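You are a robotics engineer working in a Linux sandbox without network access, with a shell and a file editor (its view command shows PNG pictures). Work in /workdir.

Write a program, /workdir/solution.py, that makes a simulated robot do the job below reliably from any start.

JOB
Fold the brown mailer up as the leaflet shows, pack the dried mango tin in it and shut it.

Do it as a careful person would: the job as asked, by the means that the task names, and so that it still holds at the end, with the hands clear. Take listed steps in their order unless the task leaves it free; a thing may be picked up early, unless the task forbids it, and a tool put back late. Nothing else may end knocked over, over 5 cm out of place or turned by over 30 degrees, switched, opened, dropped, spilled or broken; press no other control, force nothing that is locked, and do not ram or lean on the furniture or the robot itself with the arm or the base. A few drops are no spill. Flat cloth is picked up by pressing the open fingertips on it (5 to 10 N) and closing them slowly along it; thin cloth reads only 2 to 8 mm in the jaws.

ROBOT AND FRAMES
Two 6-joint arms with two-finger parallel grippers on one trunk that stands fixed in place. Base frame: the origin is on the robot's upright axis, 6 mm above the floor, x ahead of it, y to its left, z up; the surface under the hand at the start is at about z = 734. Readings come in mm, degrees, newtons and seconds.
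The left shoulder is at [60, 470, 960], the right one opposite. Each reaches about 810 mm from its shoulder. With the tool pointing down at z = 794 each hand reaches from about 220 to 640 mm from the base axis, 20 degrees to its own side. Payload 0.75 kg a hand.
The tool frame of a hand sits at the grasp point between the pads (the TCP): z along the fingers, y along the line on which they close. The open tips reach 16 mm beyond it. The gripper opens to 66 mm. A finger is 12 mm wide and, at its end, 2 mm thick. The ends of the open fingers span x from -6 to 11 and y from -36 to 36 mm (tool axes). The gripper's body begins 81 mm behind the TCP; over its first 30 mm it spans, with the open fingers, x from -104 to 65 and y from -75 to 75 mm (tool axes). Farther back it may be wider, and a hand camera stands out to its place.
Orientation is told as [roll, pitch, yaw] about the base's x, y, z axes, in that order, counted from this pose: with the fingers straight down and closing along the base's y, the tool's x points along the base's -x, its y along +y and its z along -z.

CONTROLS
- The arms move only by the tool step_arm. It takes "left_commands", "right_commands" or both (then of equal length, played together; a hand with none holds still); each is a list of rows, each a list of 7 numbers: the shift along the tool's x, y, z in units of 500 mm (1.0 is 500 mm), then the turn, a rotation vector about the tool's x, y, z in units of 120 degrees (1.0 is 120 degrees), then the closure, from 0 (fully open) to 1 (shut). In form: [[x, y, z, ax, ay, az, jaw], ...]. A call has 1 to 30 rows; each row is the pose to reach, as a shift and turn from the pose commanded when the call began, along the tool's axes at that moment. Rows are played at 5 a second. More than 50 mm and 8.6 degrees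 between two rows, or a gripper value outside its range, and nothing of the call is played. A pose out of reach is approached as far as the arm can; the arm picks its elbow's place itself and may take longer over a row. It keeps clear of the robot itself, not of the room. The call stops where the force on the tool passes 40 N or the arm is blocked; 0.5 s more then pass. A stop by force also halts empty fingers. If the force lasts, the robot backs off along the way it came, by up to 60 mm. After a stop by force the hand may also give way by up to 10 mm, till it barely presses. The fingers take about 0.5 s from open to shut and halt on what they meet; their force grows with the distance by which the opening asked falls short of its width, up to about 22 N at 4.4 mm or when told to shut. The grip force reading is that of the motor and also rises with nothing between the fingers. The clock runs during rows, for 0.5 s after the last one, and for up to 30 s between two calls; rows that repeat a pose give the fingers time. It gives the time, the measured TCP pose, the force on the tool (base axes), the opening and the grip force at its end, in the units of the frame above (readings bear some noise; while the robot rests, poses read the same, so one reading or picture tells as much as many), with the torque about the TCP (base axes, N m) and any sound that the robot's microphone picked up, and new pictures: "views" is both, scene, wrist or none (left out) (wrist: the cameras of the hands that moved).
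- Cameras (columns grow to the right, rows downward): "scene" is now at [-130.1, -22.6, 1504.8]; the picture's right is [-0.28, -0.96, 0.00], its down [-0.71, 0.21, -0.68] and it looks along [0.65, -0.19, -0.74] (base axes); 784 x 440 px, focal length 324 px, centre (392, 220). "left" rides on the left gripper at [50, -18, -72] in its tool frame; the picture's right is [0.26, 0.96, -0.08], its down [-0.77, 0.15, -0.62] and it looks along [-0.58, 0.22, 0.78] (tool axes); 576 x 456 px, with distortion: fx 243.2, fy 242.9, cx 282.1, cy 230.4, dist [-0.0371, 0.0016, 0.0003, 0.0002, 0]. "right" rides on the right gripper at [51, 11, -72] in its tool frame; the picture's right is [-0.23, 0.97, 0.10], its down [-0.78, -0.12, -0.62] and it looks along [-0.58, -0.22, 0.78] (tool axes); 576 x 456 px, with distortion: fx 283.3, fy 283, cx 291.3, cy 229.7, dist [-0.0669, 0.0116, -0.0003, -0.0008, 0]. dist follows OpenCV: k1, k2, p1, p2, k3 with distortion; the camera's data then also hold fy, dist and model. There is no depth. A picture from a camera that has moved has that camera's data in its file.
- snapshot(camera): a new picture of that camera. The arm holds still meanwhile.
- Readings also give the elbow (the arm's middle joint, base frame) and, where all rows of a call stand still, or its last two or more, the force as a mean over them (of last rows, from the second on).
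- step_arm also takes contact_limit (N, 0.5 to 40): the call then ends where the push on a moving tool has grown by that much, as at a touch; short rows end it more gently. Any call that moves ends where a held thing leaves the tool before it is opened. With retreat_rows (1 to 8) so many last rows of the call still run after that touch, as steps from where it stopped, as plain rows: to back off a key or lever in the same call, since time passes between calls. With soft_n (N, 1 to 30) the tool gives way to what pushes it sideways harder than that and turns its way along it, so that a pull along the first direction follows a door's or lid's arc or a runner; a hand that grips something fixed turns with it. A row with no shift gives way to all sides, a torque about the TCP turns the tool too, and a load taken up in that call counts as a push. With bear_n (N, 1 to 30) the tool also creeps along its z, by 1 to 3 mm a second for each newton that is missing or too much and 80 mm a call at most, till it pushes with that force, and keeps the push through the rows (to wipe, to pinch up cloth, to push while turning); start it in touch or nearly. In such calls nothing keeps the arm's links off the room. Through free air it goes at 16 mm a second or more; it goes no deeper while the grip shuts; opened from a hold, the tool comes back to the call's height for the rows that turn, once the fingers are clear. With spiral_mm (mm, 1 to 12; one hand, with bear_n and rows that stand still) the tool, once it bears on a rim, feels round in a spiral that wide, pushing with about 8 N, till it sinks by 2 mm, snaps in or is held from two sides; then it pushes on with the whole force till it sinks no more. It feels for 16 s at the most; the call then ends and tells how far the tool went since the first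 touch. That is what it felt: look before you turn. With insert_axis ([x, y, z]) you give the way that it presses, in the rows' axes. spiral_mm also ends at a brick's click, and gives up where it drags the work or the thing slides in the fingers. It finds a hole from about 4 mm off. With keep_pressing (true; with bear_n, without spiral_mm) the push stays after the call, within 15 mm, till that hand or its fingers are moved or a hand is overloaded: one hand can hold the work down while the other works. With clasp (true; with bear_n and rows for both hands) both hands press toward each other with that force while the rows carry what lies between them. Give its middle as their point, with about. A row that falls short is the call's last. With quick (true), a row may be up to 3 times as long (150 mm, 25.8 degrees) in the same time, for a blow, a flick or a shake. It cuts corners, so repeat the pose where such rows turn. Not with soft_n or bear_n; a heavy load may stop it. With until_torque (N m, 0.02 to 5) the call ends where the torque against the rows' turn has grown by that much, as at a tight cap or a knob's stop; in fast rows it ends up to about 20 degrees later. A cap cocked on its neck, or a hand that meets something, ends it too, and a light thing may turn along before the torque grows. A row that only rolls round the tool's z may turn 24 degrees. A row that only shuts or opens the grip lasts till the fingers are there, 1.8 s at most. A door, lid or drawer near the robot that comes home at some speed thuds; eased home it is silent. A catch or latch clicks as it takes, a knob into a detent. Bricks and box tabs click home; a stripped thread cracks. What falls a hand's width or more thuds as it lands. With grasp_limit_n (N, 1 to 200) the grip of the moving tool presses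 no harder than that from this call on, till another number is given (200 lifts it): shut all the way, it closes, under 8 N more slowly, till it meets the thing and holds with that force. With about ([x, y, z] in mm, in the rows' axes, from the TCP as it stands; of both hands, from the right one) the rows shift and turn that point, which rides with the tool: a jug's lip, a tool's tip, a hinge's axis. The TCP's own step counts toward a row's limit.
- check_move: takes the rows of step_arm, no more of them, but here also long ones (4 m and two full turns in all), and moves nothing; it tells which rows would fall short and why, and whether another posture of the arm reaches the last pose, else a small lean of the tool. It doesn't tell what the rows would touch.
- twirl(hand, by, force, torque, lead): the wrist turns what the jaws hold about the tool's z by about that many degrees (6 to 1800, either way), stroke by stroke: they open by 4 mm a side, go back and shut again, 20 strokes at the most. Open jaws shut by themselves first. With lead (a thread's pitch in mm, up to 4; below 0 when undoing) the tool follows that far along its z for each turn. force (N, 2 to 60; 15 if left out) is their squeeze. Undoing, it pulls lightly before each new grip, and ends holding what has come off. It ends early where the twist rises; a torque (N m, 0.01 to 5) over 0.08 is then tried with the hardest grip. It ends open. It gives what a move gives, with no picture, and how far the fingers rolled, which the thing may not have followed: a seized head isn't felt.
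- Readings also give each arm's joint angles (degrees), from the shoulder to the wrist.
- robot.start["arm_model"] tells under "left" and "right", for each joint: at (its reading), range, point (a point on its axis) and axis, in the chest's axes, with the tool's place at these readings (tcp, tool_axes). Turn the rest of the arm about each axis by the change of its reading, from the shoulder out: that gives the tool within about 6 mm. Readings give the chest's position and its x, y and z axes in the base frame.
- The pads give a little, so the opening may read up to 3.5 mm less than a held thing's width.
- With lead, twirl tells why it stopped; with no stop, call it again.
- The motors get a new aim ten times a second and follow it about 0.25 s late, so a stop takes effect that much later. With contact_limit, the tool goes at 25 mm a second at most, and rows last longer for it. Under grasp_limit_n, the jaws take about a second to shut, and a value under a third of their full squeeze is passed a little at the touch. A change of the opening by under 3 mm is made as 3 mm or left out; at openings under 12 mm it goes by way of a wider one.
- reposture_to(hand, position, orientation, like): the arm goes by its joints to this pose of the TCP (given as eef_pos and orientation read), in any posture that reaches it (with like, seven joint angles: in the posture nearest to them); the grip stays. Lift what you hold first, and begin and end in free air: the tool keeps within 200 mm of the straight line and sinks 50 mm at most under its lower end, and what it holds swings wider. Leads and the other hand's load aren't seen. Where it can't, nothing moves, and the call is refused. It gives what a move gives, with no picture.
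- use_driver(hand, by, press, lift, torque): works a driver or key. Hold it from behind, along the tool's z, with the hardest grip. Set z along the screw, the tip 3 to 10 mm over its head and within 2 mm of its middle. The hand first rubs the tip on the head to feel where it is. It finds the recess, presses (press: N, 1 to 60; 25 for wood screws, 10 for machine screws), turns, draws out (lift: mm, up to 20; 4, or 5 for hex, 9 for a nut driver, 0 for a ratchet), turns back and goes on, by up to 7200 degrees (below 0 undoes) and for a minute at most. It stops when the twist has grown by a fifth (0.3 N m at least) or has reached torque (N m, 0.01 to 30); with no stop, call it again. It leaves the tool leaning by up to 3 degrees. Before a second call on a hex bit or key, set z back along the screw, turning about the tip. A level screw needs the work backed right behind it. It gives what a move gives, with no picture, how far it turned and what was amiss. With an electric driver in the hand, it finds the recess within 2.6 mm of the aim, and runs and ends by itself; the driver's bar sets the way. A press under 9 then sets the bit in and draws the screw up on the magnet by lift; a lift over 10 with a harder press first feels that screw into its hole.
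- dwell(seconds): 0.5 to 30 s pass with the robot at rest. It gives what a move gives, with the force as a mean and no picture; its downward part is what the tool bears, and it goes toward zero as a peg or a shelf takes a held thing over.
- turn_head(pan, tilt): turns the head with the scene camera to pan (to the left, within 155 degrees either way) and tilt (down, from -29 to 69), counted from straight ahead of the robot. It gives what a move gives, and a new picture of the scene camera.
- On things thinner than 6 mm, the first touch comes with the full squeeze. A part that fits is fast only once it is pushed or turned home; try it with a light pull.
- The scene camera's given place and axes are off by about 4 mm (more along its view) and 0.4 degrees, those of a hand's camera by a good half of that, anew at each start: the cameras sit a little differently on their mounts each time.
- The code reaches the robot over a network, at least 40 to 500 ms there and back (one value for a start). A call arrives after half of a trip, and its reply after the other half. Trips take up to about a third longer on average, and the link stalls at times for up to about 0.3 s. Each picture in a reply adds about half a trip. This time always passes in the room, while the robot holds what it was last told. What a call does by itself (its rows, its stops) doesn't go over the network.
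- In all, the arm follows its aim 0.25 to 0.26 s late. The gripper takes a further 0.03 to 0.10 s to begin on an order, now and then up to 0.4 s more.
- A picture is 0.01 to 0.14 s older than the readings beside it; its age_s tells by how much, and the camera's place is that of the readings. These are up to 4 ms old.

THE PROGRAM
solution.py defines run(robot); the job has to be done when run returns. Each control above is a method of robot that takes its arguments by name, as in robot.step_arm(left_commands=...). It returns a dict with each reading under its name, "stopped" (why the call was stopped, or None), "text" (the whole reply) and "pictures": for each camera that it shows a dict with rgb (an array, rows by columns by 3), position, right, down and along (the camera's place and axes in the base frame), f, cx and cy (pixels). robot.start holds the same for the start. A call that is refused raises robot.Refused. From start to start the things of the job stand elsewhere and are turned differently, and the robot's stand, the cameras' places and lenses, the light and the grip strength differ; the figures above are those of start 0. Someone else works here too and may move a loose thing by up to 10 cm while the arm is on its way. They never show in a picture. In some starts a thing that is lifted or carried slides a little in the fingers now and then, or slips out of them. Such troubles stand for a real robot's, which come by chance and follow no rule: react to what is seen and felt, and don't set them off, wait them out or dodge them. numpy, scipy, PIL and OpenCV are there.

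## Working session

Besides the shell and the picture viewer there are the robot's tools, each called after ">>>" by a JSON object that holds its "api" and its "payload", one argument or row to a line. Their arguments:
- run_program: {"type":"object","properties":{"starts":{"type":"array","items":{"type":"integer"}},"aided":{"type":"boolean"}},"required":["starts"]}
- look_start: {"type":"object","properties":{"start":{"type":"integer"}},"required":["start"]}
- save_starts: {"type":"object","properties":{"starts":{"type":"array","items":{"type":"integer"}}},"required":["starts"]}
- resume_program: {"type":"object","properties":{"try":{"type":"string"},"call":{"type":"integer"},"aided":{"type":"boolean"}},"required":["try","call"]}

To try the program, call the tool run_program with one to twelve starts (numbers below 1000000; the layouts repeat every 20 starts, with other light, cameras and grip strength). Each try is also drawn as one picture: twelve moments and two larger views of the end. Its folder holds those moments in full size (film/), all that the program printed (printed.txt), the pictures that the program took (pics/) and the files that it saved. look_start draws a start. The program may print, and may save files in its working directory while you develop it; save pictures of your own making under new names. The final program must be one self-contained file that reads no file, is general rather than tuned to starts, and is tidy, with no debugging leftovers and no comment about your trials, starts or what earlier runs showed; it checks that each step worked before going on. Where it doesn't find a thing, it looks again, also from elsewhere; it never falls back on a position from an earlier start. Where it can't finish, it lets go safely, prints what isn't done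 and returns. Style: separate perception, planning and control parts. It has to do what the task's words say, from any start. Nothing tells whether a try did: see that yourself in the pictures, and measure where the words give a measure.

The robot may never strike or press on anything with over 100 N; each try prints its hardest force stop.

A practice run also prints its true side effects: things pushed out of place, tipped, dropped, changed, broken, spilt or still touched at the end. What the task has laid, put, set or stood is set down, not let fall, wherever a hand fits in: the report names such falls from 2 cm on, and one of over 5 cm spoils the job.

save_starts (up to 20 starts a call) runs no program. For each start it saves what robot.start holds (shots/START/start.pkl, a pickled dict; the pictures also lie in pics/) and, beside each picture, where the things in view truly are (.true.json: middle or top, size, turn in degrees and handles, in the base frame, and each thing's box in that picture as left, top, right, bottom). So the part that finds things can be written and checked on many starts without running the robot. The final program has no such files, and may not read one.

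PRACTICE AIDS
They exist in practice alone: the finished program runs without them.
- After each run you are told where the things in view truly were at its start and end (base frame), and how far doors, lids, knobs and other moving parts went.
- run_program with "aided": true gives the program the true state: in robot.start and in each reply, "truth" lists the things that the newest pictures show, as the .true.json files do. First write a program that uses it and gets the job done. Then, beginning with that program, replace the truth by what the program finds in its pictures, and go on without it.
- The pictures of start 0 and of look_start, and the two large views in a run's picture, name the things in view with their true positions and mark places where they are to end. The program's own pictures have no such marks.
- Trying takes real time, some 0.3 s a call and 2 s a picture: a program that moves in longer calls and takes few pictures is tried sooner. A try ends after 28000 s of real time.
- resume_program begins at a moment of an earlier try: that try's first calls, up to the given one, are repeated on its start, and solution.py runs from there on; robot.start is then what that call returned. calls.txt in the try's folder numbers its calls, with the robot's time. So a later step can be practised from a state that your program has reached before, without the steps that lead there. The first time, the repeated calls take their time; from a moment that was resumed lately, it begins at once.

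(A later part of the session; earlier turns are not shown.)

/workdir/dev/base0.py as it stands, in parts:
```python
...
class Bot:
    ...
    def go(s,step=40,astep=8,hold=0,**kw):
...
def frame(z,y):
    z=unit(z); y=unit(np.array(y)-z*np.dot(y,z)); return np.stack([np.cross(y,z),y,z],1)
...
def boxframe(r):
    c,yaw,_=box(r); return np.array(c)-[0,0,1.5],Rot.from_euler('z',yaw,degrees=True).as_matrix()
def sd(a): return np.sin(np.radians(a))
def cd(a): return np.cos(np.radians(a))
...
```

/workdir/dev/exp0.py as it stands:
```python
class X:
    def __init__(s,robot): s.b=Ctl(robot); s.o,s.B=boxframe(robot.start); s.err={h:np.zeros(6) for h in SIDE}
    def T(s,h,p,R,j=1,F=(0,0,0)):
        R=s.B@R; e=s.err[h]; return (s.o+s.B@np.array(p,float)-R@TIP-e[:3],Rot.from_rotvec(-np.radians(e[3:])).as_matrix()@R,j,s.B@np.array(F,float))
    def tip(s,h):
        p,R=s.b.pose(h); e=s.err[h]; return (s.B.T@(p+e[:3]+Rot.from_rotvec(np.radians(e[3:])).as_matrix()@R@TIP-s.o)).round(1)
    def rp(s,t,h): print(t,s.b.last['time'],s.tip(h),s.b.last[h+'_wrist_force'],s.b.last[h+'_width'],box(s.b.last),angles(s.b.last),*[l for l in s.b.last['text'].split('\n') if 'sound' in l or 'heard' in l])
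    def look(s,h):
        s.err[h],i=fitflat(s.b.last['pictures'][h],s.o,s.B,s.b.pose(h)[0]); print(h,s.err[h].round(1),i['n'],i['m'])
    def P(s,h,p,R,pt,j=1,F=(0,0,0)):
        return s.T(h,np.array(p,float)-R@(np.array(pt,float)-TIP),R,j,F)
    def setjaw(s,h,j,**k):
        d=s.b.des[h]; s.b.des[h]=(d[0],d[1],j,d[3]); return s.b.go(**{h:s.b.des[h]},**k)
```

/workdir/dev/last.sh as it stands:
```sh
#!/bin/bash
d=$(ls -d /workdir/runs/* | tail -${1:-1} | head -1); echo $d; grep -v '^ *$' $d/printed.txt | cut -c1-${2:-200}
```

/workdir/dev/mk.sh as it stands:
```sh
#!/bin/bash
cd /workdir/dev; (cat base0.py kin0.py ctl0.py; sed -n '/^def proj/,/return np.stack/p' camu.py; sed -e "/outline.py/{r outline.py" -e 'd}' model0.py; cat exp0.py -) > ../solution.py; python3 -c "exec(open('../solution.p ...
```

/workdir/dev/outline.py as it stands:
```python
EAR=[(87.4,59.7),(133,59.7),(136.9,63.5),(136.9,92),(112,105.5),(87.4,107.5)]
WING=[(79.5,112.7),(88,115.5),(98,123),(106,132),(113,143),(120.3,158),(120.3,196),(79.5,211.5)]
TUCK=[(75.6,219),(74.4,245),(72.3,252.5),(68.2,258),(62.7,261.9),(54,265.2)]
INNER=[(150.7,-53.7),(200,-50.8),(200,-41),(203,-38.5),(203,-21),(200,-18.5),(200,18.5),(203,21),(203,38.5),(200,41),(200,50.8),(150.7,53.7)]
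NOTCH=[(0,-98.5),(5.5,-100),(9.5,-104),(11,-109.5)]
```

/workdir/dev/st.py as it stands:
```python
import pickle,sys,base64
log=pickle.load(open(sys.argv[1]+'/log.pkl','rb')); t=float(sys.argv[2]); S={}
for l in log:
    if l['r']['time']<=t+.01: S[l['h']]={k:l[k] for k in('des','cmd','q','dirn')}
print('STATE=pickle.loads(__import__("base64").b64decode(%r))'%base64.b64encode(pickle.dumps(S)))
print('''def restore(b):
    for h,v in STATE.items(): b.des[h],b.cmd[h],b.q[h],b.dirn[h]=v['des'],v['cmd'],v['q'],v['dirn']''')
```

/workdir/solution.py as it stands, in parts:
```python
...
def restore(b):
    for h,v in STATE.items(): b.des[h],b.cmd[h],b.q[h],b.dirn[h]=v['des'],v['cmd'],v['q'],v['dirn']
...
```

```bash
cd /workdir/dev; ./last.sh
```

```text
/workdir/runs/019_start5
in 57.4 [  1.9 219.1  44. ] [9.4, 2.8, -4.5] 66.0 ([378.0, 144.0, 748.0], -20.0, 0) tf=1.0 bw=6.3 l=5.7
w20 59.5 [  0.  221.7  43.6] [-5.1, -0.9, 1.0] 20.0 ([378.0, 144.0, 748.0], -20.0, 0) tf=2.1 bw=10.0 l=8.8
w0 61.2 [ -0.2 222.6  36.8] [-9.0, -2.6, 2.1] 2.0 ([378.0, 144.0, 748.0], -20.0, 0) tf=25.7 bw=5.7 l=8.9
at [ 5.  5. 33.] 62.6 [ -0.2 222.6  36.7] [-9.1, -4.2, 1.9] 2.0 ([378.0, 144.0, 748.0], -20.0, 0) tf=25.7 bw=5.7 l=8.9
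   torque [-0.18, -0.07, 0.12] lag [ 0.78  0.38 -0.1   0.53  0.36  0.06]
  open 65.1 [ -0.2 222.5  36.7] [-0.4, 0.8, -0.4] 65.6 ([378.0, 144.0, 748.0], -20.0, 0) tf=12.0 bw=3.2 l=3.3
   torque [-0.02, -0.05, 0.07] lag [ 0.78  0.38 -0.1   0.53  0.36  0.06]
  dwell 70.0 [ -0.2 222.5  36.7] [0.3, -1.2, -0.2] 65.6 ([378.0, 144.0, 748.0], -20.0, 0) tf=12.0 bw=3.2 l=3.3
at [ 5.  5. 60.] 74.0 [  2.9 219.2  44. ] [5.6, -2.4, -3.7] 2.0 ([378.0, 145.0, 748.0], -20.0, 0) tf=53.2 bw=6.1 l=8.6
   torque [-0.4, 0.04, 0.02] lag [ 0.25  0.19 -0.51  0.85  0.3  -0.5 ]
  open 76.0 [  2.6 221.8  43.3] [7.4, -1.5, -3.3] 66.0 ([378.0, 145.0, 748.0], -20.0, 0) tf=26.9 bw=3.7 l=3.7
   torque [-0.06, 0.15, 0.02] lag [ 0.25 -0.01 -0.31  0.15 -0.2   0.2 ]
  dwell 81.0 [  2.6 221.8  43.3] [7.8, -0.1, -1.7] 66.0 ([378.0, 145.0, 748.0], -20.0, 0) tf=26.9 bw=3.7 l=3.7
at [ 5.  5. 90.] 85.1 [  3.1 210.8  44. ] [-4.0, 2.2, 1.8] 1.9 ([378.0, 145.0, 748.0], -20.0, 0) tf=90.9 l=6.1 bw=2.6
   torque [-0.41, -0.39, -0.09] lag [ 0.18  0.03 -0.39  0.39 -0.24 -0.23]
  open 88.0 [  2.7 212.3  44. ] [-0.6, 0.1, -1.1] 66.0 ([378.0, 145.0, 748.0], -20.0, 0) tf=46.6
   torque [0.04, -0.09, -0.06] lag [ 0.08  0.13 -0.39  0.19 -0.14 -0.23]
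  dwell 92.9 [  2.7 212.3  44. ] [-0.8, -0.1, -0.6] 66.0 ([378.0, 145.0, 748.0], -20.0, 0) tf=46.6
at [  5.   5. 110.] 96.8 [ -0.7 208.2  39.5] [-3.7, 2.7, 1.7] 0.0 ([378.0, 145.0, 748.0], -20.0, 0) tf=46.6
   torque [-0.11, -0.01, -0.01] lag [-0.17  0.25 -0.18  0.34  0.   -0.35]
  open 99.3 [ -0.2 208.4  39.8] [0.1, -0.9, 0.4] 65.7 ([378.0, 145.0, 748.0], -20.0, 0) tf=46.6
   torque [0.12, 0.08, 0.04] lag [-0.07  0.25 -0.18  0.14  0.   -0.15]
  dwell 104.1 [ -0.2 208.4  39.8] [0.0, 0.2, 0.8] 65.7 ([378.0, 145.0, 748.0], -20.0, 0) tf=46.6
at [ 5. 45. 90.] 108.7 [ -0.  170.5 101.5] [-3.8, 5.8, 2.5] 0.0 ([378.0, 145.0, 748.0], -20.0, 0) tf=46.6
   torque [-0.11, 0.02, -0.04] lag [-0.71  0.    0.01  0.1  -0.12  0.04]
  open 110.7 [  0.7 171.1 102.8] [-3.8, 3.6, 2.5] 65.9 ([378.0, 145.0, 748.0], -20.0, 0) tf=46.6
   torque [0.02, 0.04, 0.06] lag [-0.71  0.1  -0.19 -0.3   0.28  0.04]
  dwell 115.6 [  0.7 171.1 102.8] [-3.0, 4.1, 2.1] 65.9 ([378.0, 145.0, 748.0], -20.0, 0) tf=46.5
STOP stopped in row 10 (left hand): the force on the tool passed its limit at 40 N (the readings are from after the stop) (hand on the other arm); the commanded pose is now the measured one
at [45. 45. 45.] 120.8 [  2.7 140.9 143.1] [-1.1, 1.2, -1.0] 0.0 ([378.0, 145.0, 748.0], -20.0, 0) tf=46.5
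   torque [0.08, -0.01, 0.03] lag [-6.89  2.22  2.2  -1.8   0.04  1.29]
  open 122.8 [  2.7 141.  143.1] [-1.0, 2.3, -1.2] 66.0 ([378.0, 145.0, 748.0], -20.0, 0) tf=46.5
   torque [-0.02, -0.06, -0.07] lag [-6.89  2.22  2.2  -1.8   0.04  1.29]
  dwell 127.7 [  2.7 141.  143.1] [-2.3, 3.0, -0.5] 66.0 ([378.0, 145.0, 748.0], -20.0, 0) tf=46.5
```

```bash
cd /workdir/dev; grep -n " 85.1" ../runs/019_start5/calls.txt
(python3 st.py ../runs/019_start5 85.1 | sed 's/STATE/STATE2/g;s/restore/restore2/'; python3 st.py ../runs/017_start5 55.5; cat <<'E'
def run(robot):
    x=X(robot); b=x.b; h='left'; g='right'; restore(b); restore2(b); x.err[h]=np.array([3.5,-2.4,-0.3,-2.,0.2,-0.4])
    def R(t): return frame([0,-sd(t),-cd(t)],[0,1,0])
    def G(p,t,w=66,**k): b.go(left=x.P(h,p,R(t),[2,w/2,14],1-w/66),**k)
    def ch(a,l,t,d=20):
        p=np.array([0,56.5,1.5])+53*np.array([0,cd(a),sd(a)])+109.5*np.array([0,cd(a+l),sd(a+l)])+d*np.array([0,cd(a+l+t),sd(a+l+t)])
        return p,90-a-l-t
    d=b.des[g]; b.go(right=[(d[0],d[1],1,np.zeros(3)),(d[0]+[-30,-100,100],d[1],1,np.zeros(3))])
    cur=np.array([5,5,90.]); tg=np.array([1,1,115.]); n=5
    b.go(left=[x.P(h,p,R(t),[2,0,14],1) for p,t in (ch(*(cur+(tg-cur)*k/n)) for k in range(1,n+1))]); x.rp(f'at {tg}',h)
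    x.setjaw(h,0,hold=2); x.rp('  open',h)
    G([0,255,70],0); x.rp('  up',h)
    G([0,262,25],20)
    def arc(a,r=36): return [0,219+r*cd(a)+1.5*sd(a),1.5+r*sd(a)-1.5*cd(a)]
    a0=45
    for a1,a2 in((135,50),(155,50),(175,50)):
        x.o,x.B=boxframe(b.last)
        G(arc(60,60),10)
        a=[t['now'] for t in b.last['truth'] if 'tuck' in t['name']][0]
        b.go(left=[x.P(h,p,R(t),[2,0,14],0.5) for p,t in (ch(0,0,a,70),ch(0,0,a,18))],step=10); x.setjaw(h,1,hold=2); x.rp('  pinch',h)
        b.go(left=[x.P(h,p,R(t),[2,0,14],1) for p,t in (ch(0,0,c,18) for c in np.arange(a,136,5))]); x.rp('fold',h)
        if a1>135:
            b.go(left=[x.P(h,arc(135,38),R(-45),[2,w/2,14],1-w/66) for w in (10,)],step=5); x.rp('fold',h)
            b.go(left=[x.P(h,arc(135,40),R(-20),[2,w/2,14],1-w/66) for w in (20,)],step=5); x.rp('fold',h)
            for c in range(145,a1+1,10):
                G(arc(c,40),0,20,step=4); x.rp(f'fold{c}',h)
            G(arc(135,70),0,20,step=4); x.rp('  up',h)
        else:
            x.setjaw(h,0,hold=2); x.rp('  open',h)
        G([0,230,90],0,views='both'); x.rp('  up',h)
    b.last=robot.dwell(seconds=20); x.rp('  dwell',h)
    pickle.dump(b.log,open('log.pkl','wb'))
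    print(' '*2500)
E
) | ./mk.sh
```

```text
47:47 85.1 s step_arm
```

>>> {"api": "resume_program", "payload": {
  "try": "019_start5",
  "call": 47,
  "aided": true
}}

```text
start 5: the program ran to its end; ended at 175 s after 34 calls; force stops 0; side effects: none; picture: runs/020_start5/film.png
truly, at the start (base frame, mm): brown mailer middle [377.0, 143.0, 748.0], turned -20.0 degrees; dried mango tin middle [458.0, -100.0, 763.0], turned -47.0 degrees; brown mailer inside top [378.0, 147.0, 749.0], turned -20.0 degrees; brown mailer lid middle [432.0, 298.0, 748.0], turned to -0.0 degrees (shut 90.0, open 0.0); brown mailer tuck flap middle [458.0, 371.0, 748.0], turned to -0.0 degrees (shut 90.0, open 0.0); brown mailer left lid wing middle [340.0, 332.0, 748.0], turned to 0.0 degrees (shut 90.0, open 0.0); brown mailer back wall middle [405.0, 221.0, 748.0], turned to -0.0 degrees (shut 90.0, open 0.0); brown mailer right lid wing middle [526.0, 266.0, 748.0], turned to 0.0 degrees (shut 90.0, open 0.0); brown mailer left back ear middle [299.0, 257.0, 748.0], turned to 0.0 degrees (shut 90.0, open 0.0); brown mailer right back ear middle [510.0, 182.0, 748.0], turned to 0.0 degrees (shut 90.0, open 0.0); brown mailer left outer wall middle [266.0, 182.0, 748.0], turned to -0.0 degrees (shut 90.0, open 0.0); brown mailer right outer wall middle [488.0, 103.0, 748.0], turned to -0.0 degrees (shut 90.0, open 0.0); brown mailer left wall top middle [238.0, 192.0, 748.0], turned to -0.0 degrees (shut 90.0, open 0.0); brown mailer front wall middle [349.0, 65.0, 748.0], turned to 0.0 degrees (shut 90.0, open 0.0); brown mailer right wall top middle [516.0, 93.0, 748.0], turned to 0.0 degrees (shut 90.0, open 0.0); brown mailer left inner wall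 middle [211.0, 202.0, 748.0], turned to -0.0 degrees (shut 90.0, open 0.0)
truly, at the end (base frame, mm): brown mailer middle [354.0, 46.0, 748.0], turned -14.0 degrees; dried mango tin middle [453.0, -130.0, 763.0], turned -27.0 degrees; brown mailer inside top [355.0, 50.0, 750.0], turned -14.0 degrees; brown mailer tuck flap middle [410.0, 264.0, 771.0], turned to 74.8 degrees (shut 90.0, open 0.0); brown mailer lid middle [395.0, 206.0, 748.0], turned to 0.0 degrees (shut 90.0, open 0.0); brown mailer back wall middle [375.0, 127.0, 748.0], turned to 0.1 degrees (shut 90.0, open 0.0); brown mailer front wall middle [334.0, -34.0, 748.0], turned to 0.1 degrees (shut 90.0, open 0.0); brown mailer right lid wing middle [491.0, 182.0, 748.0], turned to 0.7 degrees (shut 90.0, open 0.0); brown mailer left outer wall middle [241.0, 76.0, 748.0], turned to -0.0 degrees (shut 90.0, open 0.0); brown mailer left lid wing middle [300.0, 231.0, 748.0], turned to 0.1 degrees (shut 90.0, open 0.0); brown mailer right outer wall middle [468.0, 17.0, 748.0], turned to 0.0 degrees (shut 90.0, open 0.0); brown mailer left back ear middle [266.0, 153.0, 748.0], turned to 0.0 degrees (shut 90.0, open 0.0); brown mailer left front ear middle [225.0, -5.0, 748.0], turned to 0.1 degrees (shut 90.0, open 0.0); brown mailer right back ear middle [483.0, 98.0, 748.0], turned to 0.7 degrees (shut 90.0, open 0.0); brown mailer left wall top middle [212.0, 83.0, 748.0], turned to -0.1 degrees (shut 90.0, open 0.0); brown mailer right front ear middle [443.0, -61.0, 748.0], turned to 0.5 degrees (shut 90.0, open 0.0)
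truly, parts that move: brown mailer lid turns from 90 (shut) to 0 (open) degrees: -0 at the start, -0 to 8.9 on the way, 0 at the end; brown mailer tuck flap turns from 90 (shut) to 0 (open) degrees: -0 at the start, -0 to 136 on the way, 74.8 at the end; brown mailer left lid wing turns from 90 (shut) to 0 (open) degrees: 0 at the start, 0 to 0.1 on the way, 0.1 at the end; brown mailer back wall turns from 90 (shut) to 0 (open) degrees: -0 at the start, -0.4 to 10 on the way, 0.1 at the end; brown mailer right lid wing turns from 90 (shut) to 0 (open) degrees: 0 at the start, 0 to 0.8 on the way, 0.7 at the end; brown mailer left back ear turns from 90 (shut) to 0 (open) degrees: 0 at the start, 0 to 0.1 on the way, 0 at the end; brown mailer right back ear turns from 90 (shut) to 0 (open) degrees: 0 at the start, 0 to 0.8 on the way, 0.7 at the end; brown mailer left outer wall turns from 90 (shut) to 0 (open) degrees: -0 at the start, -0 to 0.1 on the way, -0 at the end
```

```bash
cd /workdir/dev; ./last.sh
```

```text
/workdir/runs/020_start5
at [  1.   1. 115.] 89.8 [  0.2 209.4  22.5] [-4.9, 2.6, 2.8] 1.9 ([380.0, 152.0, 748.0], -19.0, 0) tf=117.3
  open 92.1 [  0.3 209.9  22.5] [-0.2, -0.1, 0.4] 65.9 ([375.0, 137.0, 748.0], -19.0, 0) tf=59.9
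  up 93.8 [ -0.5 221.7  68.1] [0.1, 0.0, -4.3] 65.9 ([375.0, 137.0, 748.0], -19.0, 0) tf=59.9
  pinch 101.3 [  1.4 225.1  15.6] [2.5, 0.2, 1.4] 1.8 ([375.0, 135.0, 748.0], -19.0, 0) tf=59.9
fold 105.4 [  1.7 206.2  13.8] [-5.0, 3.0, 4.1] 1.9 ([377.0, 144.0, 748.0], -18.0, 0) tf=136.0 rlw=0.8 rbe=0.8 rfe=0.7 row=0.7
  open 107.7 [  5.3 216.6  26. ] [-5.0, 3.9, 18.9] 63.5 ([379.0, 138.0, 748.0], -18.0, 0) tf=70.0 rlw=0.8 rfe=0.7 rbe=0.8 row=0.6
  up 110.0 [ -0.7 197.1  88.4] [0.5, -0.2, -3.5] 66.0 ([379.0, 130.0, 748.0], -17.0, 0) tf=70.0 rlw=0.8 row=0.4 rbe=0.8
  pinch 116.0 [ -0.  223.6  15.7] [1.5, -0.8, 5.2] 1.8 ([379.0, 131.0, 748.0], -17.0, 0) tf=70.1 rlw=0.8 rbe=0.8 row=0.4
fold 119.7 [  1.  207.6  12.9] [-4.3, 3.6, 4.1] 1.8 ([381.0, 137.0, 748.0], -16.0, 0) tf=135.9 l=0.4 rlw=0.8 rbe=0.8 row=0.6
fold 122.0 [  2.1 190.9  27.5] [-1.3, 1.8, -2.3] 9.4 ([373.0, 117.0, 748.0], -17.0, 0) tf=114.6 l=2.8 rlw=0.8 bw=1.5 rbe=0.8
fold 123.7 [  2.2 183.5  27.7] [6.3, -4.2, -3.1] 20.0 ([367.0, 96.0, 748.0], -17.0, 0) tf=78.4 l=0.7 rlw=0.8 rbe=0.8
fold145 125.2 [  1.9 178.4  26.4] [6.8, -2.7, -2.8] 20.1 ([366.0, 93.0, 748.0], -16.0, 0) tf=74.9 rlw=0.8 rbe=0.8
fold155 126.5 [ -1.5 175.5  17.3] [-2.7, 3.0, 2.9] 20.0 ([366.0, 92.0, 748.0], -16.0, 0) tf=75.4 rlw=0.8 rbe=0.8
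  up 129.2 [ -0.5 161.7  50. ] [0.4, 1.0, -4.7] 20.0 ([366.0, 84.0, 756.0], -16.0, 4) tf=75.9 l=1.3 rlw=0.8 bw=1.0 rbe=0.8
  up 130.5 [ -1.1 196.3  87.8] [-1.3, -0.2, -4.0] 65.5 ([366.0, 85.0, 748.0], -16.0, 0) tf=73.1 rlw=0.8 bw=-0.4 rfe=0.6
  pinch 136.5 [  0.3 223.1  17.3] [1.3, -0.1, 3.6] 1.8 ([367.0, 86.0, 748.0], -16.0, 0) tf=73.1 rlw=0.8 rfe=0.6 rbe=0.7
fold 140.0 [  1.  207.3  13.2] [-3.8, 3.2, 3.8] 1.8 ([370.0, 92.0, 748.0], -15.0, 0) tf=134.4 rlw=0.8 rbe=0.7 rfe=0.6 row=0.5
fold 141.8 [ -0.6 195.4  22.5] [-5.0, 6.5, 3.3] 10.4 ([363.0, 73.0, 748.0], -15.0, 0) tf=115.5 l=2.3 rlw=0.8 bw=1.2 rbe=0.7 rfe=0.6
fold 144.0 [  1.9 184.6  27.1] [4.5, -5.5, -4.4] 20.8 ([358.0, 59.0, 748.0], -15.0, 0) tf=86.8 l=0.9 rlw=0.8 rbe=0.7 rfe=0.5
fold145 145.5 [  2.3 178.9  25.6] [6.3, -3.7, -3.4] 20.8 ([357.0, 56.0, 748.0], -15.0, 0) tf=84.2 rlw=0.8 rbe=0.7 rfe=0.5
fold155 146.7 [ -0.9 176.1  16.4] [-4.4, 3.9, 2.2] 20.8 ([357.0, 53.0, 748.0], -15.0, 0) tf=82.4 rlw=0.8 rbe=0.7 rfe=0.5
fold165 148.0 [ -0.9 173.9  10.4] [-3.5, 3.4, 2.6] 20.8 ([356.0, 51.0, 748.0], -15.0, 0) tf=82.0 rlw=0.8 rbe=0.7 rfe=0.5
fold175 149.3 [  0.5 172.3   3.5] [-4.5, 3.6, 3.1] 20.9 ([356.0, 49.0, 748.0], -14.0, 0) tf=81.7 rlw=0.8 rbe=0.7 rfe=0.5
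  up 152.5 [ -0.4 163.3  49.9] [-0.6, 0.6, -5.8] 20.8 ([354.0, 46.0, 761.0], -14.0, 7) tf=78.6 l=1.0 rlw=0.8 bw=0.7 rbe=0.7
  up 153.8 [  0.1 195.8  89.6] [6.7, -3.0, -2.7] 66.0 ([354.0, 46.0, 748.0], -14.0, 0) tf=74.8 rlw=0.7 rbe=0.7 rfe=0.5
  dwell 175.0 [ -0.2 195.8  89.9] [6.3, -3.3, -2.8] 66.0 ([354.0, 46.0, 748.0], -14.0, 0) tf=74.8 rlw=0.7 rbe=0.7 rfe=0.5
```

```bash
cd /workdir/dev; tail -2 ../runs/020_start5/calls.txt
(python3 st.py ../runs/020_start5 154; cat <<'E'
def run(robot):
    x=X(robot); b=x.b; h='left'; g='right'; restore(b); x.err[h]=np.array([3.5,-2.4,-0.3,-2.,0.2,-0.4]); x.err[g]=np.array([9.7,-2.3,1.2,2.,2.2,-3.3])
    def R(t): return frame([0,-sd(t),-cd(t)],[0,1,0])
    RH=frame([0,sd(45),-cd(45)],[-1,0,0])
    def G(p,t,w=66,**k): b.go(left=x.P(h,p,R(t),[2,w/2,14],1-w/66),**k)
    def ch(t,d=20): return np.array([0,219,1.5])+d*np.array([0,cd(t),sd(t)]),90-t
    a=75
    b.go(left=[x.P(h,p,R(t),[2,0,14],0.5) for p,t in (ch(a,70),ch(a,18))],step=10); x.setjaw(h,1,hold=2); x.rp('  pinch',h)
    x.o=x.o+[-10,-70,0]; G(*ch(a,18),0,step=8)
    for T in (30,):
        b.go(left=[x.P(h,p,R(t),[2,0,14],1) for p,t in (ch(c,18) for c in np.arange(a,131,5))]); x.rp('fold',h)
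        b.last=robot.dwell(seconds=T); x.rp('  dwell',h)
        b.go(left=[x.P(h,p,R(t),[2,0,14],1) for p,t in (ch(c,18) for c in np.arange(130,79,-5))])
        x.setjaw(h,.3,hold=2); x.rp('  open',h)
    G(*ch(80,80),40); x.rp('  up',h)
    x.o,x.B=boxframe(b.last)
    G([0,270,60],45,0); G([0,255,30],45,0)
    b.go(right=x.T(g,[0,155,40],RH,1)); b.go(right=[x.T(g,[0,155,5],RH,1),x.T(g,[0,155,5],RH,1,[0,0,-14])],step=6); x.rp('hold',g)
    def arc(a,r=34): return [0,219+r*cd(a)+2.5*sd(a),1.5+r*sd(a)-2.5*cd(a)]
    for a1 in(150,165,180,185):
        x.o,x.B=boxframe(b.last)
        b.go(left=[x.P(h,arc(a),R(45),[2,0,14],1) for a in np.arange(70,a1+1,5)],views='scene'); x.rp(f'fold{a1}',h)
        b.go(left=[x.P(h,arc(a),R(45),[2,0,14],1) for a in np.arange(a1,59,-10)]); x.rp(f'  off',h)
    pickle.dump(b.log,open('log.pkl','wb'))
    print(' '*2500)
E
) | ./mk.sh
```

```text
80 153.8 s step_arm
81 175.0 s dwell
```

>>> {"api": "resume_program", "payload": {
  "try": "020_start5",
  "call": 81,
  "aided": true
}}

```text
start 5: the program ran to its end; ended at 264 s after 20 calls; force stops 0; side effects: mailer lid is still touched; picture: runs/021_start5/film.png
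truly, at the start (base frame, mm): brown mailer middle [377.0, 143.0, 748.0], turned -20.0 degrees; dried mango tin middle [458.0, -100.0, 763.0], turned -47.0 degrees; brown mailer inside top [378.0, 147.0, 749.0], turned -20.0 degrees; brown mailer lid middle [432.0, 298.0, 748.0], turned to -0.0 degrees (shut 90.0, open 0.0); brown mailer tuck flap middle [458.0, 371.0, 748.0], turned to -0.0 degrees (shut 90.0, open 0.0); brown mailer left lid wing middle [340.0, 332.0, 748.0], turned to 0.0 degrees (shut 90.0, open 0.0); brown mailer back wall middle [405.0, 221.0, 748.0], turned to -0.0 degrees (shut 90.0, open 0.0); brown mailer right lid wing middle [526.0, 266.0, 748.0], turned to 0.0 degrees (shut 90.0, open 0.0); brown mailer left back ear middle [299.0, 257.0, 748.0], turned to 0.0 degrees (shut 90.0, open 0.0); brown mailer right back ear middle [510.0, 182.0, 748.0], turned to 0.0 degrees (shut 90.0, open 0.0); brown mailer left outer wall middle [266.0, 182.0, 748.0], turned to -0.0 degrees (shut 90.0, open 0.0); brown mailer right outer wall middle [488.0, 103.0, 748.0], turned to -0.0 degrees (shut 90.0, open 0.0); brown mailer left wall top middle [238.0, 192.0, 748.0], turned to -0.0 degrees (shut 90.0, open 0.0); brown mailer front wall middle [349.0, 65.0, 748.0], turned to 0.0 degrees (shut 90.0, open 0.0); brown mailer right wall top middle [516.0, 93.0, 748.0], turned to 0.0 degrees (shut 90.0, open 0.0); brown mailer left inner wall middle [211.0, 202.0, 748.0], turned to -0.0 degrees (shut 90.0, open 0.0)
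truly, at the end (base frame, mm): brown mailer middle [351.0, -19.0, 748.0], turned -13.0 degrees; dried mango tin middle [451.0, -175.0, 763.0], turned 4.0 degrees; brown mailer inside top [352.0, -15.0, 750.0], turned -13.0 degrees; brown mailer lid middle [388.0, 141.0, 748.0], turned to 0.0 degrees (shut 90.0, open 0.0); brown mailer tuck flap middle [400.0, 193.0, 771.0], turned to 92.6 degrees (shut 90.0, open 0.0); brown mailer back wall middle [370.0, 62.0, 748.0], turned to -0.0 degrees (shut 90.0, open 0.0); brown mailer left lid wing middle [292.0, 165.0, 748.0], turned to 0.1 degrees (shut 90.0, open 0.0); brown mailer right lid wing middle [485.0, 120.0, 748.0], turned to 0.7 degrees (shut 90.0, open 0.0); brown mailer left back ear middle [260.0, 86.0, 748.0], turned to 0.0 degrees (shut 90.0, open 0.0); brown mailer right back ear middle [479.0, 35.0, 748.0], turned to 0.6 degrees (shut 90.0, open 0.0); brown mailer left outer wall middle [237.0, 7.0, 748.0], turned to -0.0 degrees (shut 90.0, open 0.0); brown mailer right outer wall middle [465.0, -46.0, 748.0], turned to 0.5 degrees (shut 90.0, open 0.0); brown mailer right wall top middle [495.0, -52.0, 748.0], turned to -0.0 degrees (shut 90.0, open 0.0); brown mailer front wall middle [332.0, -100.0, 748.0], turned to 0.1 degrees (shut 90.0, open 0.0); brown mailer right inner wall middle [523.0, -59.0, 749.0], turned to -0.0 degrees (shut 90.0, open 0.0); brown mailer left front ear middle [223.0, -73.0, 748.0], turned to 0.1 degrees (shut 90.0, open 0.0)
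truly, parts that move: brown mailer lid turns from 90 (shut) to 0 (open) degrees: -0 at the start, -0 to 6.1 on the way, 0 at the end; brown mailer tuck flap turns from 90 (shut) to 0 (open) degrees: -0 at the start, -0 to 165.6 on the way, 92.6 at the end; brown mailer left lid wing turns from 90 (shut) to 0 (open) degrees: 0 at the start, 0 to 0.1 on the way, 0.1 at the end; brown mailer back wall turns from 90 (shut) to 0 (open) degrees: -0 at the start, -0.4 to 2.6 on the way, -0 at the end; brown mailer right lid wing turns from 90 (shut) to 0 (open) degrees: 0 at the start, 0 to 0.8 on the way, 0.7 at the end; brown mailer left back ear turns from 90 (shut) to 0 (open) degrees: 0 at the start, 0 to 0.1 on the way, 0 at the end; brown mailer right back ear turns from 90 (shut) to 0 (open) degrees: 0 at the start, 0 to 0.8 on the way, 0.6 at the end; brown mailer left outer wall turns from 90 (shut) to 0 (open) degrees: -0 at the start, -0 to 0.1 on the way, -0 at the end
```

```bash
cd /workdir/dev; ./last.sh
```

```text
/workdir/runs/021_start5
  pinch 179.4 [  1.8 223.7  16.8] [2.2, 0.0, 2.2] 1.8 ([358.0, 49.0, 748.0], -14.0, 0) tf=75.5 rlw=0.7 rbe=0.7
fold 185.1 [  1.4 212.1  15.6] [-4.4, 5.7, 3.6] 1.8 ([351.0, -16.0, 748.0], -13.0, 0) tf=121.0 rlw=0.7 rbe=0.7
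  dwell 216.0 [  1.3 212.2  15.5] [-3.8, 4.5, 3.6] 1.8 ([351.0, -16.0, 748.0], -13.0, 0) tf=121.0 rlw=0.7 rbe=0.7
  open 220.7 [  1.3 226.3  18.2] [4.4, -2.3, -2.7] 46.5 ([351.0, -20.0, 748.0], -13.0, 0) tf=70.1 rlw=0.7 rbe=0.7 row=0.5
  up 222.0 [ -1.1 228.1  82.1] [-0.6, -0.3, -4.9] 39.7 ([351.0, -20.0, 748.0], -13.0, 0) tf=70.1 rlw=0.7 rbe=0.7 row=0.5
hold 229.7 [  0.2 155.3   3.2] [-2.9, -5.8, 18.7] 0.0 ([351.0, -19.0, 748.0], -13.0, 0) tf=70.1 rlw=0.7 rbe=0.7 row=0.5
fold150 234.1 [  3.7 197.7  23.7] [-3.5, 4.1, 6.3] 0.0 ([351.0, -19.0, 748.0], -13.0, 0) tf=127.4 rlw=0.7 rbe=0.7 row=0.5
  off 237.4 [ -4.  240.6  20.1] [-4.5, 0.7, 2.0] 0.0 ([351.0, -19.0, 748.0], -13.0, 0) tf=74.7 rlw=0.7 rbe=0.7 row=0.5
fold165 242.3 [  3.  192.1  18.3] [-3.9, 4.0, 6.3] 0.0 ([351.0, -19.0, 748.0], -13.0, 0) tf=141.7 rlw=0.7 rbe=0.7 row=0.5
  off 245.6 [ -0.6 238.7  24.4] [-1.2, -0.1, 1.4] 0.0 ([351.0, -19.0, 748.0], -13.0, 0) tf=79.1 rlw=0.7 rbe=0.6 row=0.5
fold180 251.1 [  3.3 186.5  11.4] [-3.7, 2.4, 7.2] 0.0 ([351.0, -19.0, 748.0], -13.0, 0) tf=157.5 rlw=0.7 rbe=0.6 row=0.5
  off 254.8 [ -4.3 240.4  21.5] [-4.3, 0.8, 2.9] 0.0 ([351.0, -19.0, 748.0], -13.0, 0) tf=86.7 rlw=0.7 rbe=0.6 row=0.5
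fold185 260.4 [  2.4 185.4   7.3] [-4.5, 3.0, 7.1] 0.0 ([351.0, -19.0, 748.0], -13.0, 0) tf=165.6 rlw=0.7 rbe=0.6 row=0.5
  off 264.1 [ -2.1 237.8  23.4] [-2.7, 0.1, 2.7] 0.0 ([351.0, -19.0, 748.0], -13.0, 0) tf=92.6 rlw=0.7 rbe=0.6 row=0.5
```

```bash
cd /workdir/dev; tail -1 ../runs/021_start5/calls.txt
(python3 st.py ../runs/021_start5 300; cat <<'E'
def run(robot):
    x=X(robot); b=x.b; h='left'; g='right'; restore(b); x.err[h]=np.array([3.5,-2.4,-0.3,-2.,0.2,-0.4]); x.err[g]=np.array([9.7,-2.3,1.2,2.,2.2,-3.3])
    def R(t): return frame([0,-sd(t),-cd(t)],[0,1,0])
    RH=frame([0,sd(45),-cd(45)],[-1,0,0])
    def G(p,t,w=66,**k): b.go(left=x.P(h,p,R(t),[2,w/2,14],1-w/66),**k)
    def ch(a,l,t,d=20):
        p=np.array([0,56.5,1.5])+53*np.array([0,cd(a),sd(a)])+109.5*np.array([0,cd(a+l),sd(a+l)])+d*np.array([0,cd(a+l+t),sd(a+l+t)])
        return p,90-a-l-t
    b.go(right=[x.T(g,[0,155,5],RH,1),x.T(g,[0,155,30],RH,1),x.T(g,[0,0,30],RH,1)]); b.go(right=[x.T(g,[0,0,5],RH,1),x.T(g,[0,0,5],RH,1,[0,0,-14])],step=6)
    G([0,260,70],0,0); G([0,200,70],0,0); G([0,200,35],0,0)
    def arc(a,r=34): return [0,219+r*cd(a)-2.5*sd(a),1.5+r*sd(a)+2.5*cd(a)]
    for a1 in(40,0):
        b.go(left=[x.P(h,arc(a),R(0),[2,0,14],1) for a in np.arange(110,a1-1,-10)]); x.rp(f'fold{a1}',h)
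        b.go(left=[x.P(h,arc(a),R(0),[2,0,14],1) for a in np.arange(a1,121,10)]); x.rp(f'  off',h)
    G([0,200,70],0,0)
    a=[t['now'] for t in b.last['truth'] if 'tuck' in t['name']][0]
    b.go(left=[x.P(h,p,R(t),[2,0,14],0.5) for p,t in (ch(0,0,a,70),ch(0,0,a,20))],step=10); x.setjaw(h,1,hold=2); x.rp('  pinch',h)
    cur=np.array([0,0,a])
    for tg in ((0,50,50),(0,10,80),(45,-25,60),(80,-55,60),(100,-85,70),(60,0,40)):
        tg=np.array(tg,float); n=int(abs(tg-cur).max()/6)+1
        b.go(left=[x.P(h,p,R(t),[2,0,14],1) for p,t in (ch(*(cur+(tg-cur)*k/n)) for k in range(1,n+1))]); x.rp(f'at {tg}',h); cur=tg
    x.setjaw(h,0,hold=2); x.rp('  open',h)
    G(*ch(60,0,40,100)); x.rp('  up',h)
    pickle.dump(b.log,open('log.pkl','wb'))
    print(' '*2500)
E
) | ./mk.sh
```

```text
101 264.1 s step_arm
```

>>> {"api": "resume_program", "payload": {
  "try": "021_start5",
  "call": 101,
  "aided": true
}}

```text
start 5: the program ran to its end; ended at 315 s after 20 calls; force stops 1, the hardest at 44 N; side effects: mailer is still touched; picture: runs/022_start5/film.png
truly, at the start (base frame, mm): brown mailer middle [377.0, 143.0, 748.0], turned -20.0 degrees; dried mango tin middle [458.0, -100.0, 763.0], turned -47.0 degrees; brown mailer inside top [378.0, 147.0, 749.0], turned -20.0 degrees; brown mailer lid middle [432.0, 298.0, 748.0], turned to -0.0 degrees (shut 90.0, open 0.0); brown mailer tuck flap middle [458.0, 371.0, 748.0], turned to -0.0 degrees (shut 90.0, open 0.0); brown mailer left lid wing middle [340.0, 332.0, 748.0], turned to 0.0 degrees (shut 90.0, open 0.0); brown mailer back wall middle [405.0, 221.0, 748.0], turned to -0.0 degrees (shut 90.0, open 0.0); brown mailer right lid wing middle [526.0, 266.0, 748.0],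 turned to 0.0 degrees (shut 90.0, open 0.0); brown mailer left back ear middle [299.0, 257.0, 748.0], turned to 0.0 degrees (shut 90.0, open 0.0); brown mailer right back ear middle [510.0, 182.0, 748.0], turned to 0.0 degrees (shut 90.0, open 0.0); brown mailer left outer wall middle [266.0, 182.0, 748.0], turned to -0.0 degrees (shut 90.0, open 0.0); brown mailer right outer wall middle [488.0, 103.0, 748.0], turned to -0.0 degrees (shut 90.0, open 0.0); brown mailer left wall top middle [238.0, 192.0, 748.0], turned to -0.0 degrees (shut 90.0, open 0.0); brown mailer front wall middle [349.0, 65.0, 748.0], turned to 0.0 degrees (shut 90.0, open 0.0); brown mailer right wall top middle [516.0, 93.0, 748.0], turned to 0.0 degrees (shut 90.0, open 0.0); brown mailer left inner wall middle [211.0, 202.0, 748.0], turned to -0.0 degrees (shut 90.0, open 0.0)
truly, at the end (base frame, mm): brown mailer middle [352.0, -18.0, 748.0], turned -13.0 degrees; dried mango tin middle [451.0, -175.0, 763.0], turned 4.0 degrees; brown mailer inside top [353.0, -14.0, 749.0], turned -13.0 degrees; brown mailer front wall middle [333.0, -99.0, 748.0], turned to 0.1 degrees (shut 90.0, open 0.0); brown mailer back wall middle [371.0, 63.0, 748.0], turned to 0.1 degrees (shut 90.0, open 0.0); brown mailer right outer wall middle [466.0, -46.0, 748.0], turned to 0.5 degrees (shut 90.0, open 0.0); brown mailer left outer wall middle [238.0, 9.0, 748.0], turned to 0.0 degrees (shut 90.0, open 0.0); brown mailer left front ear middle [224.0, -72.0, 748.0], turned to 0.1 degrees (shut 90.0, open 0.0); brown mailer right back ear middle [480.0, 35.0, 748.0], turned to 0.6 degrees (shut 90.0, open 0.0); brown mailer right wall top middle [495.0, -53.0, 748.0], turned to -0.0 degrees (shut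 90.0, open 0.0); brown mailer left back ear middle [262.0, 87.0, 748.0], turned to 0.0 degrees (shut 90.0, open 0.0); brown mailer right inner wall middle [524.0, -59.0, 749.0], turned to -0.0 degrees (shut 90.0, open 0.0); brown mailer lid middle [390.0, 142.0, 748.0], turned to -0.2 degrees (shut 90.0, open 0.0); brown mailer right lid wing middle [487.0, 120.0, 748.0], turned to 0.7 degrees (shut 90.0, open 0.0); brown mailer left lid wing middle [295.0, 166.0, 748.0], turned to 0.2 degrees (shut 90.0, open 0.0); brown mailer tuck flap middle [408.0, 214.0, 759.0], turned to 29.1 degrees (shut 90.0, open 0.0)
truly, parts that move: brown mailer lid turns from 90 (shut) to 0 (open) degrees: -0 at the start, -0.2 to -0 on the way, -0.2 at the end; brown mailer tuck flap turns from 90 (shut) to 0 (open) degrees: -0 at the start, -0 to 165.6 on the way, 29.1 at the end; brown mailer left lid wing turns from 90 (shut) to 0 (open) degrees: 0 at the start, 0 to 0.2 on the way, 0.2 at the end; brown mailer back wall turns from 90 (shut) to 0 (open) degrees: -0 at the start, -0 to 0.1 on the way, 0.1 at the end; brown mailer right lid wing turns from 90 (shut) to 0 (open) degrees: 0 at the start, 0 to 0.7 on the way, 0.7 at the end; brown mailer left back ear turns from 90 (shut) to 0 (open) degrees: 0 at the start, 0 to 0 on the way, 0 at the end; brown mailer right back ear turns from 90 (shut) to 0 (open) degrees: 0 at the start, 0 to 0.7 on the way, 0.6 at the end; brown mailer left outer wall turns from 90 (shut) to 0 (open) degrees: -0 at the start, -0 to -0 on the way, 0 at the end
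```

```bash
cd /workdir/dev; ./last.sh
```

```text
/workdir/runs/022_start5
fold40 277.1 [  3.2 249.7  17.5] [3.5, -0.7, 3.9] 0.0 ([352.0, -19.0, 748.0], -13.0, 0) tf=22.2 row=0.5 rlw=0.7 rbe=0.6
  off 279.8 [ -1.2 206.6  28.5] [-6.0, 3.8, 0.6] 0.0 ([352.0, -19.0, 748.0], -13.0, 0) tf=52.4 row=0.5 rlw=0.7 rbe=0.6
fold0 283.1 [  1.9 249.8   2.2] [-5.3, 3.2, 20.0] 0.0 ([352.0, -19.0, 748.0], -13.0, 0) row=0.5 rlw=0.7 rbe=0.6
  off 286.6 [ -0.5 206.1  27.4] [-5.1, 4.1, 2.0] 0.0 ([352.0, -19.0, 748.0], -13.0, 0) tf=29.1 row=0.5 rlw=0.7 rbe=0.6
STOP stopped in row 13 (left hand): the force on the tool passed its limit at 44 N (the readings are from after the stop); the commanded pose is now the measured one
  pinch 293.2 [  3.5 278.3  38.5] [0.6, -1.1, 4.3] 0.0 ([352.0, -18.0, 748.0], -13.0, 0) tf=29.1 row=0.5 rbe=0.6 rlw=0.7
at [ 0. 50. 50.] 297.6 [  1.2 241.7 140.4] [-5.8, 3.4, -1.1] 0.0 ([352.0, -18.0, 748.0], -13.0, 0) row=0.5 tf=29.1 rbe=0.6
at [ 0. 10. 80.] 299.9 [  0.5 267.3  71.8] [1.9, -0.8, 2.5] 0.0 ([352.0, -18.0, 748.0], -13.0, 0) tf=29.1 row=0.5 rbe=0.6
at [ 45. -25.  60.] 302.4 [  2.6 263.3 131.5] [-1.3, -0.7, -3.6] 0.0 ([352.0, -18.0, 748.0], -13.0, 0) row=0.5 tf=29.1 rbe=0.6
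at [ 80. -55.  60.] 304.5 [  2.6 235.2 155.6] [-5.0, 2.9, -2.2] 0.0 ([352.0, -18.0, 748.0], -13.0, 0) row=0.5 rbe=0.6 tf=29.1
at [100. -85.  70.] 306.5 [  5.8 219.5 144.9] [-1.0, 0.4, 1.7] 0.0 ([352.0, -18.0, 748.0], -13.0, 0) row=0.5 rbe=0.6 tf=29.1
at [60.  0. 40.] 310.5 [  4.3 212.4 204. ] [-5.8, 5.4, -1.8] 0.0 ([352.0, -18.0, 748.0], -13.0, 0) row=0.5 rbe=0.6 rlw=0.7
  open 313.2 [  4.5 212.7 204.1] [-0.2, 0.0, 0.5] 65.7 ([352.0, -18.0, 748.0], -13.0, 0) row=0.5 rbe=0.6 rlw=0.7
  up 314.6 [  7.2 181.4 282.7] [-7.3, 6.4, -3.3] 65.7 ([352.0, -18.0, 748.0], -13.0, 0) row=0.5 rbe=0.6 rlw=0.7
```

```bash
cd /workdir/dev; grep 286.6 ../runs/022_start5/calls.txt
(python3 st.py ../runs/022_start5 286.6; cat <<'E'
def run(robot):
    x=X(robot); b=x.b; h='left'; g='right'; restore(b); x.err[h]=np.array([3.5,-2.4,-0.3,-2.,0.2,-0.4]); x.err[g]=np.array([9.7,-2.3,1.2,2.,2.2,-3.3])
    def R(t): return frame([0,-sd(t),-cd(t)],[0,1,0])
    def G(p,t,w=66,**k): b.go(left=x.P(h,p,R(t),[2,w/2,14],1-w/66),**k)
    def ch(a,l,t,d=20):
        p=np.array([0,56.5,1.5])+53*np.array([0,cd(a),sd(a)])+109.5*np.array([0,cd(a+l),sd(a+l)])+d*np.array([0,cd(a+l+t),sd(a+l+t)])
        return p,90-a-l-t
    G([0,210,60],0,0); G([0,290,50],45); G([0,275,5],45); G([0,245,5],45,step=8); G(*ch(3,3,39),0,step=3,hold=4); x.rp('  pinch',h)
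    cur=np.array([3,3,39])
    for tg in ((0,50,50),(0,10,80),(45,-25,60),(80,-55,60),(100,-85,70),(60,0,40)):
        tg=np.array(tg,float); n=int(abs(tg-cur).max()/6)+1
        b.go(left=[x.P(h,p,R(t),[2,0,14],1) for p,t in (ch(*(cur+(tg-cur)*k/n)) for k in range(1,n+1))]); x.rp(f'at {tg}',h); cur=tg
    x.setjaw(h,0,hold=2); x.rp('  open',h)
    G(*ch(60,0,40,100)); x.rp('  up',h)
    pickle.dump(b.log,open('log.pkl','wb'))
    print(' '*2500)
E
) | ./mk.sh
```

```text
110 286.6 s step_arm
```

>>> {"api": "resume_program", "payload": {
  "try": "022_start5",
  "call": 110,
  "aided": true
}}

```text
start 5: the program ran to its end; ended at 314 s after 13 calls; force stops 0; side effects: mailer is still touched; picture: runs/023_start5/film.png
truly, at the start (base frame, mm): brown mailer middle [377.0, 143.0, 748.0], turned -20.0 degrees; dried mango tin middle [458.0, -100.0, 763.0], turned -47.0 degrees; brown mailer inside top [378.0, 147.0, 749.0], turned -20.0 degrees; brown mailer lid middle [432.0, 298.0, 748.0], turned to -0.0 degrees (shut 90.0, open 0.0); brown mailer tuck flap middle [458.0, 371.0, 748.0], turned to -0.0 degrees (shut 90.0, open 0.0); brown mailer left lid wing middle [340.0, 332.0, 748.0], turned to 0.0 degrees (shut 90.0, open 0.0); brown mailer back wall middle [405.0, 221.0, 748.0], turned to -0.0 degrees (shut 90.0, open 0.0); brown mailer right lid wing middle [526.0, 266.0, 748.0], turned to 0.0 degrees (shut 90.0, open 0.0); brown mailer left back ear middle [299.0, 257.0, 748.0], turned to 0.0 degrees (shut 90.0, open 0.0); brown mailer right back ear middle [510.0, 182.0, 748.0], turned to 0.0 degrees (shut 90.0, open 0.0); brown mailer left outer wall middle [266.0, 182.0, 748.0], turned to -0.0 degrees (shut 90.0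, open 0.0); brown mailer right outer wall middle [488.0, 103.0, 748.0], turned to -0.0 degrees (shut 90.0, open 0.0); brown mailer left wall top middle [238.0, 192.0, 748.0], turned to -0.0 degrees (shut 90.0, open 0.0); brown mailer front wall middle [349.0, 65.0, 748.0], turned to 0.0 degrees (shut 90.0, open 0.0); brown mailer right wall top middle [516.0, 93.0, 748.0], turned to 0.0 degrees (shut 90.0, open 0.0); brown mailer left inner wall middle [211.0, 202.0, 748.0], turned to -0.0 degrees (shut 90.0, open 0.0)
truly, at the end (base frame, mm): brown mailer middle [348.0, -14.0, 748.0], turned -10.0 degrees; dried mango tin middle [451.0, -175.0, 763.0], turned 4.0 degrees; brown mailer inside top [349.0, -11.0, 749.0], turned -10.0 degrees; brown mailer front wall middle [333.0, -96.0, 748.0], turned to 0.8 degrees (shut 90.0, open 0.0); brown mailer back wall middle [363.0, 67.0, 753.0], turned to 10.6 degrees (shut 90.0, open 0.0); brown mailer right outer wall middle [464.0, -35.0, 748.0], turned to 1.0 degrees (shut 90.0, open 0.0); brown mailer left outer wall middle [233.0, 6.0, 748.0], turned to 1.0 degrees (shut 90.0, open 0.0); brown mailer right front ear middle [444.0, -115.0, 748.0], turned to 0.2 degrees (shut 90.0, open 0.0); brown mailer left front ear middle [223.0, -75.0, 748.0], turned to 0.1 degrees (shut 90.0, open 0.0); brown mailer right back ear middle [473.0, 45.0, 753.0], turned to 0.6 degrees (shut 90.0, open 0.0); brown mailer right wall top middle [493.0, -41.0, 749.0], turned to -0.0 degrees (shut 90.0, open 0.0); brown mailer left back ear middle [252.0, 86.0, 753.0], turned to 0.0 degrees (shut 90.0, open 0.0); brown mailer lid middle [377.0, 146.0, 766.0], turned to -1.7 degrees (shut 90.0, open 0.0); brown mailer right inner wall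 middle [522.0, -46.0, 749.0], turned to -0.0 degrees (shut 90.0, open 0.0); brown mailer right lid wing middle [475.0, 129.0, 767.0], turned to 0.7 degrees (shut 90.0, open 0.0); brown mailer left lid wing middle [280.0, 165.0, 766.0], turned to 0.2 degrees (shut 90.0, open 0.0)
truly, parts that move: brown mailer lid turns from 90 (shut) to 0 (open) degrees: -0 at the start, -1.7 to 13.9 on the way, -1.7 at the end; brown mailer tuck flap turns from 90 (shut) to 0 (open) degrees: -0 at the start, -0 to 110.5 on the way, 42.5 at the end; brown mailer left lid wing turns from 90 (shut) to 0 (open) degrees: 0 at the start, 0 to 0.2 on the way, 0.2 at the end; brown mailer back wall turns from 90 (shut) to 0 (open) degrees: -0 at the start, -0 to 40.1 on the way, 10.6 at the end; brown mailer right lid wing turns from 90 (shut) to 0 (open) degrees: 0 at the start, 0 to 0.7 on the way, 0.7 at the end; brown mailer left back ear turns from 90 (shut) to 0 (open) degrees: 0 at the start, 0 to 0 on the way, 0 at the end; brown mailer right back ear turns from 90 (shut) to 0 (open) degrees: 0 at the start, 0 to 0.6 on the way, 0.6 at the end; brown mailer left outer wall turns from 90 (shut) to 0 (open) degrees: -0 at the start, -0 to 1 on the way, 1 at the end
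```

```bash
cd /workdir/dev; ./last.sh
```

```text
/workdir/runs/023_start5
  pinch 295.6 [  1.3 234.2  26.1] [6.3, -3.3, 0.3] 1.8 ([352.0, -18.0, 748.0], -13.0, 0) tf=28.6 l=2.5 bw=4.1 row=0.5 rlw=0.7 rbe=0.6
at [ 0. 50. 50.] 298.1 [ -3.  194.1 103.7] [-3.1, 2.2, -3.1] 1.9 ([350.0, -16.0, 748.0], -11.0, 0) tf=57.2 l=11.1 bw=22.0 row=0.4 rlw=0.7 rbe=0.6
at [ 0. 10. 80.] 300.3 [ -1.1 220.1  37.3] [0.8, -2.2, 3.1] 1.8 ([350.0, -16.0, 748.0], -12.0, 0) tf=75.2 l=0.8 bw=4.4 row=0.4 rlw=0.7 rbe=0.6
at [ 45. -25.  60.] 302.8 [ -4.1 209.3  94.3] [-0.3, -6.1, -8.6] 1.9 ([350.0, -15.0, 748.0], -12.0, 0) tf=40.1 l=7.5 bw=21.4 rlw=0.7 rbe=0.6
at [ 80. -55.  60.] 304.9 [ -3.2 194.3 114.7] [-5.2, 5.5, -1.7] 1.8 ([350.0, -15.0, 748.0], -12.0, 0) tf=38.8 l=11.1 bw=26.8 rlw=0.7 rbe=0.6
at [100. -85.  70.] 306.9 [  5.5 196.2 106.3] [-5.4, 15.1, 7.5] 2.1 ([352.0, -17.0, 748.0], -13.0, 0) tf=44.5 l=13.9 bw=21.5 rlw=0.7 rbe=0.6
at [60.  0. 40.] 310.8 [ -6.7 158.  163.1] [-5.9, 2.2, -10.8] 2.0 ([349.0, -12.0, 754.0], -10.0, 6) tf=35.4 fw=5.9 bw=40.1 l=8.3 row=1.1 low=1.0 rlw=0.7 rbe=0.6
  open 312.7 [ -1.7 166.5 165.2] [-1.2, 1.2, -0.6] 65.5 ([348.0, -14.0, 748.0], -10.0, 0) fw=0.8 bw=10.6 row=1.0 low=1.0 rbe=0.6 tf=42.5 l=-1.7 rlw=0.7
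  up 314.2 [ -0.1 134.2 247.3] [-5.3, 7.6, -3.7] 65.5 ([348.0, -14.0, 748.0], -10.0, 0) fw=0.8 bw=10.6 row=1.0 low=1.0 rbe=0.6 l=-1.7 rlw=0.7
```

```bash
cd /workdir/dev; grep 310.8 ../runs/023_start5/calls.txt
(python3 st.py ../runs/023_start5 310.8| sed 's/STATE/STATE2/g;s/restore/restore2/'; python3 st.py ../runs/022_start5 286.6; cat <<'E'
def run(robot):
    x=X(robot); b=x.b; h='left'; g='right'; restore(b); restore2(b); x.err[h]=np.array([3.5,-2.4,-0.3,-2.,0.2,-0.4]); x.o[2]=746.5
    def R(t): return frame([0,-sd(t),-cd(t)],[0,1,0])
    for d in (70,50,30,15,0,-10):
        p=np.array([0,168,115])+30*np.array([0,cd(d),sd(d)])
        b.go(left=x.P(h,p,R(90-d),[2,0,14],1),astep=4); x.rp(f'dir {d}',h); print(b.last['left_torque'])
    x.setjaw(h,0,hold=2); x.rp('  open',h)
    b.go(left=x.P(h,[0,290,80],R(70),[2,0,14],0),astep=4); x.rp(f'away',h)
    print(' '*2500)
E
) | ./mk.sh
```

```text
121 310.8 s step_arm
```

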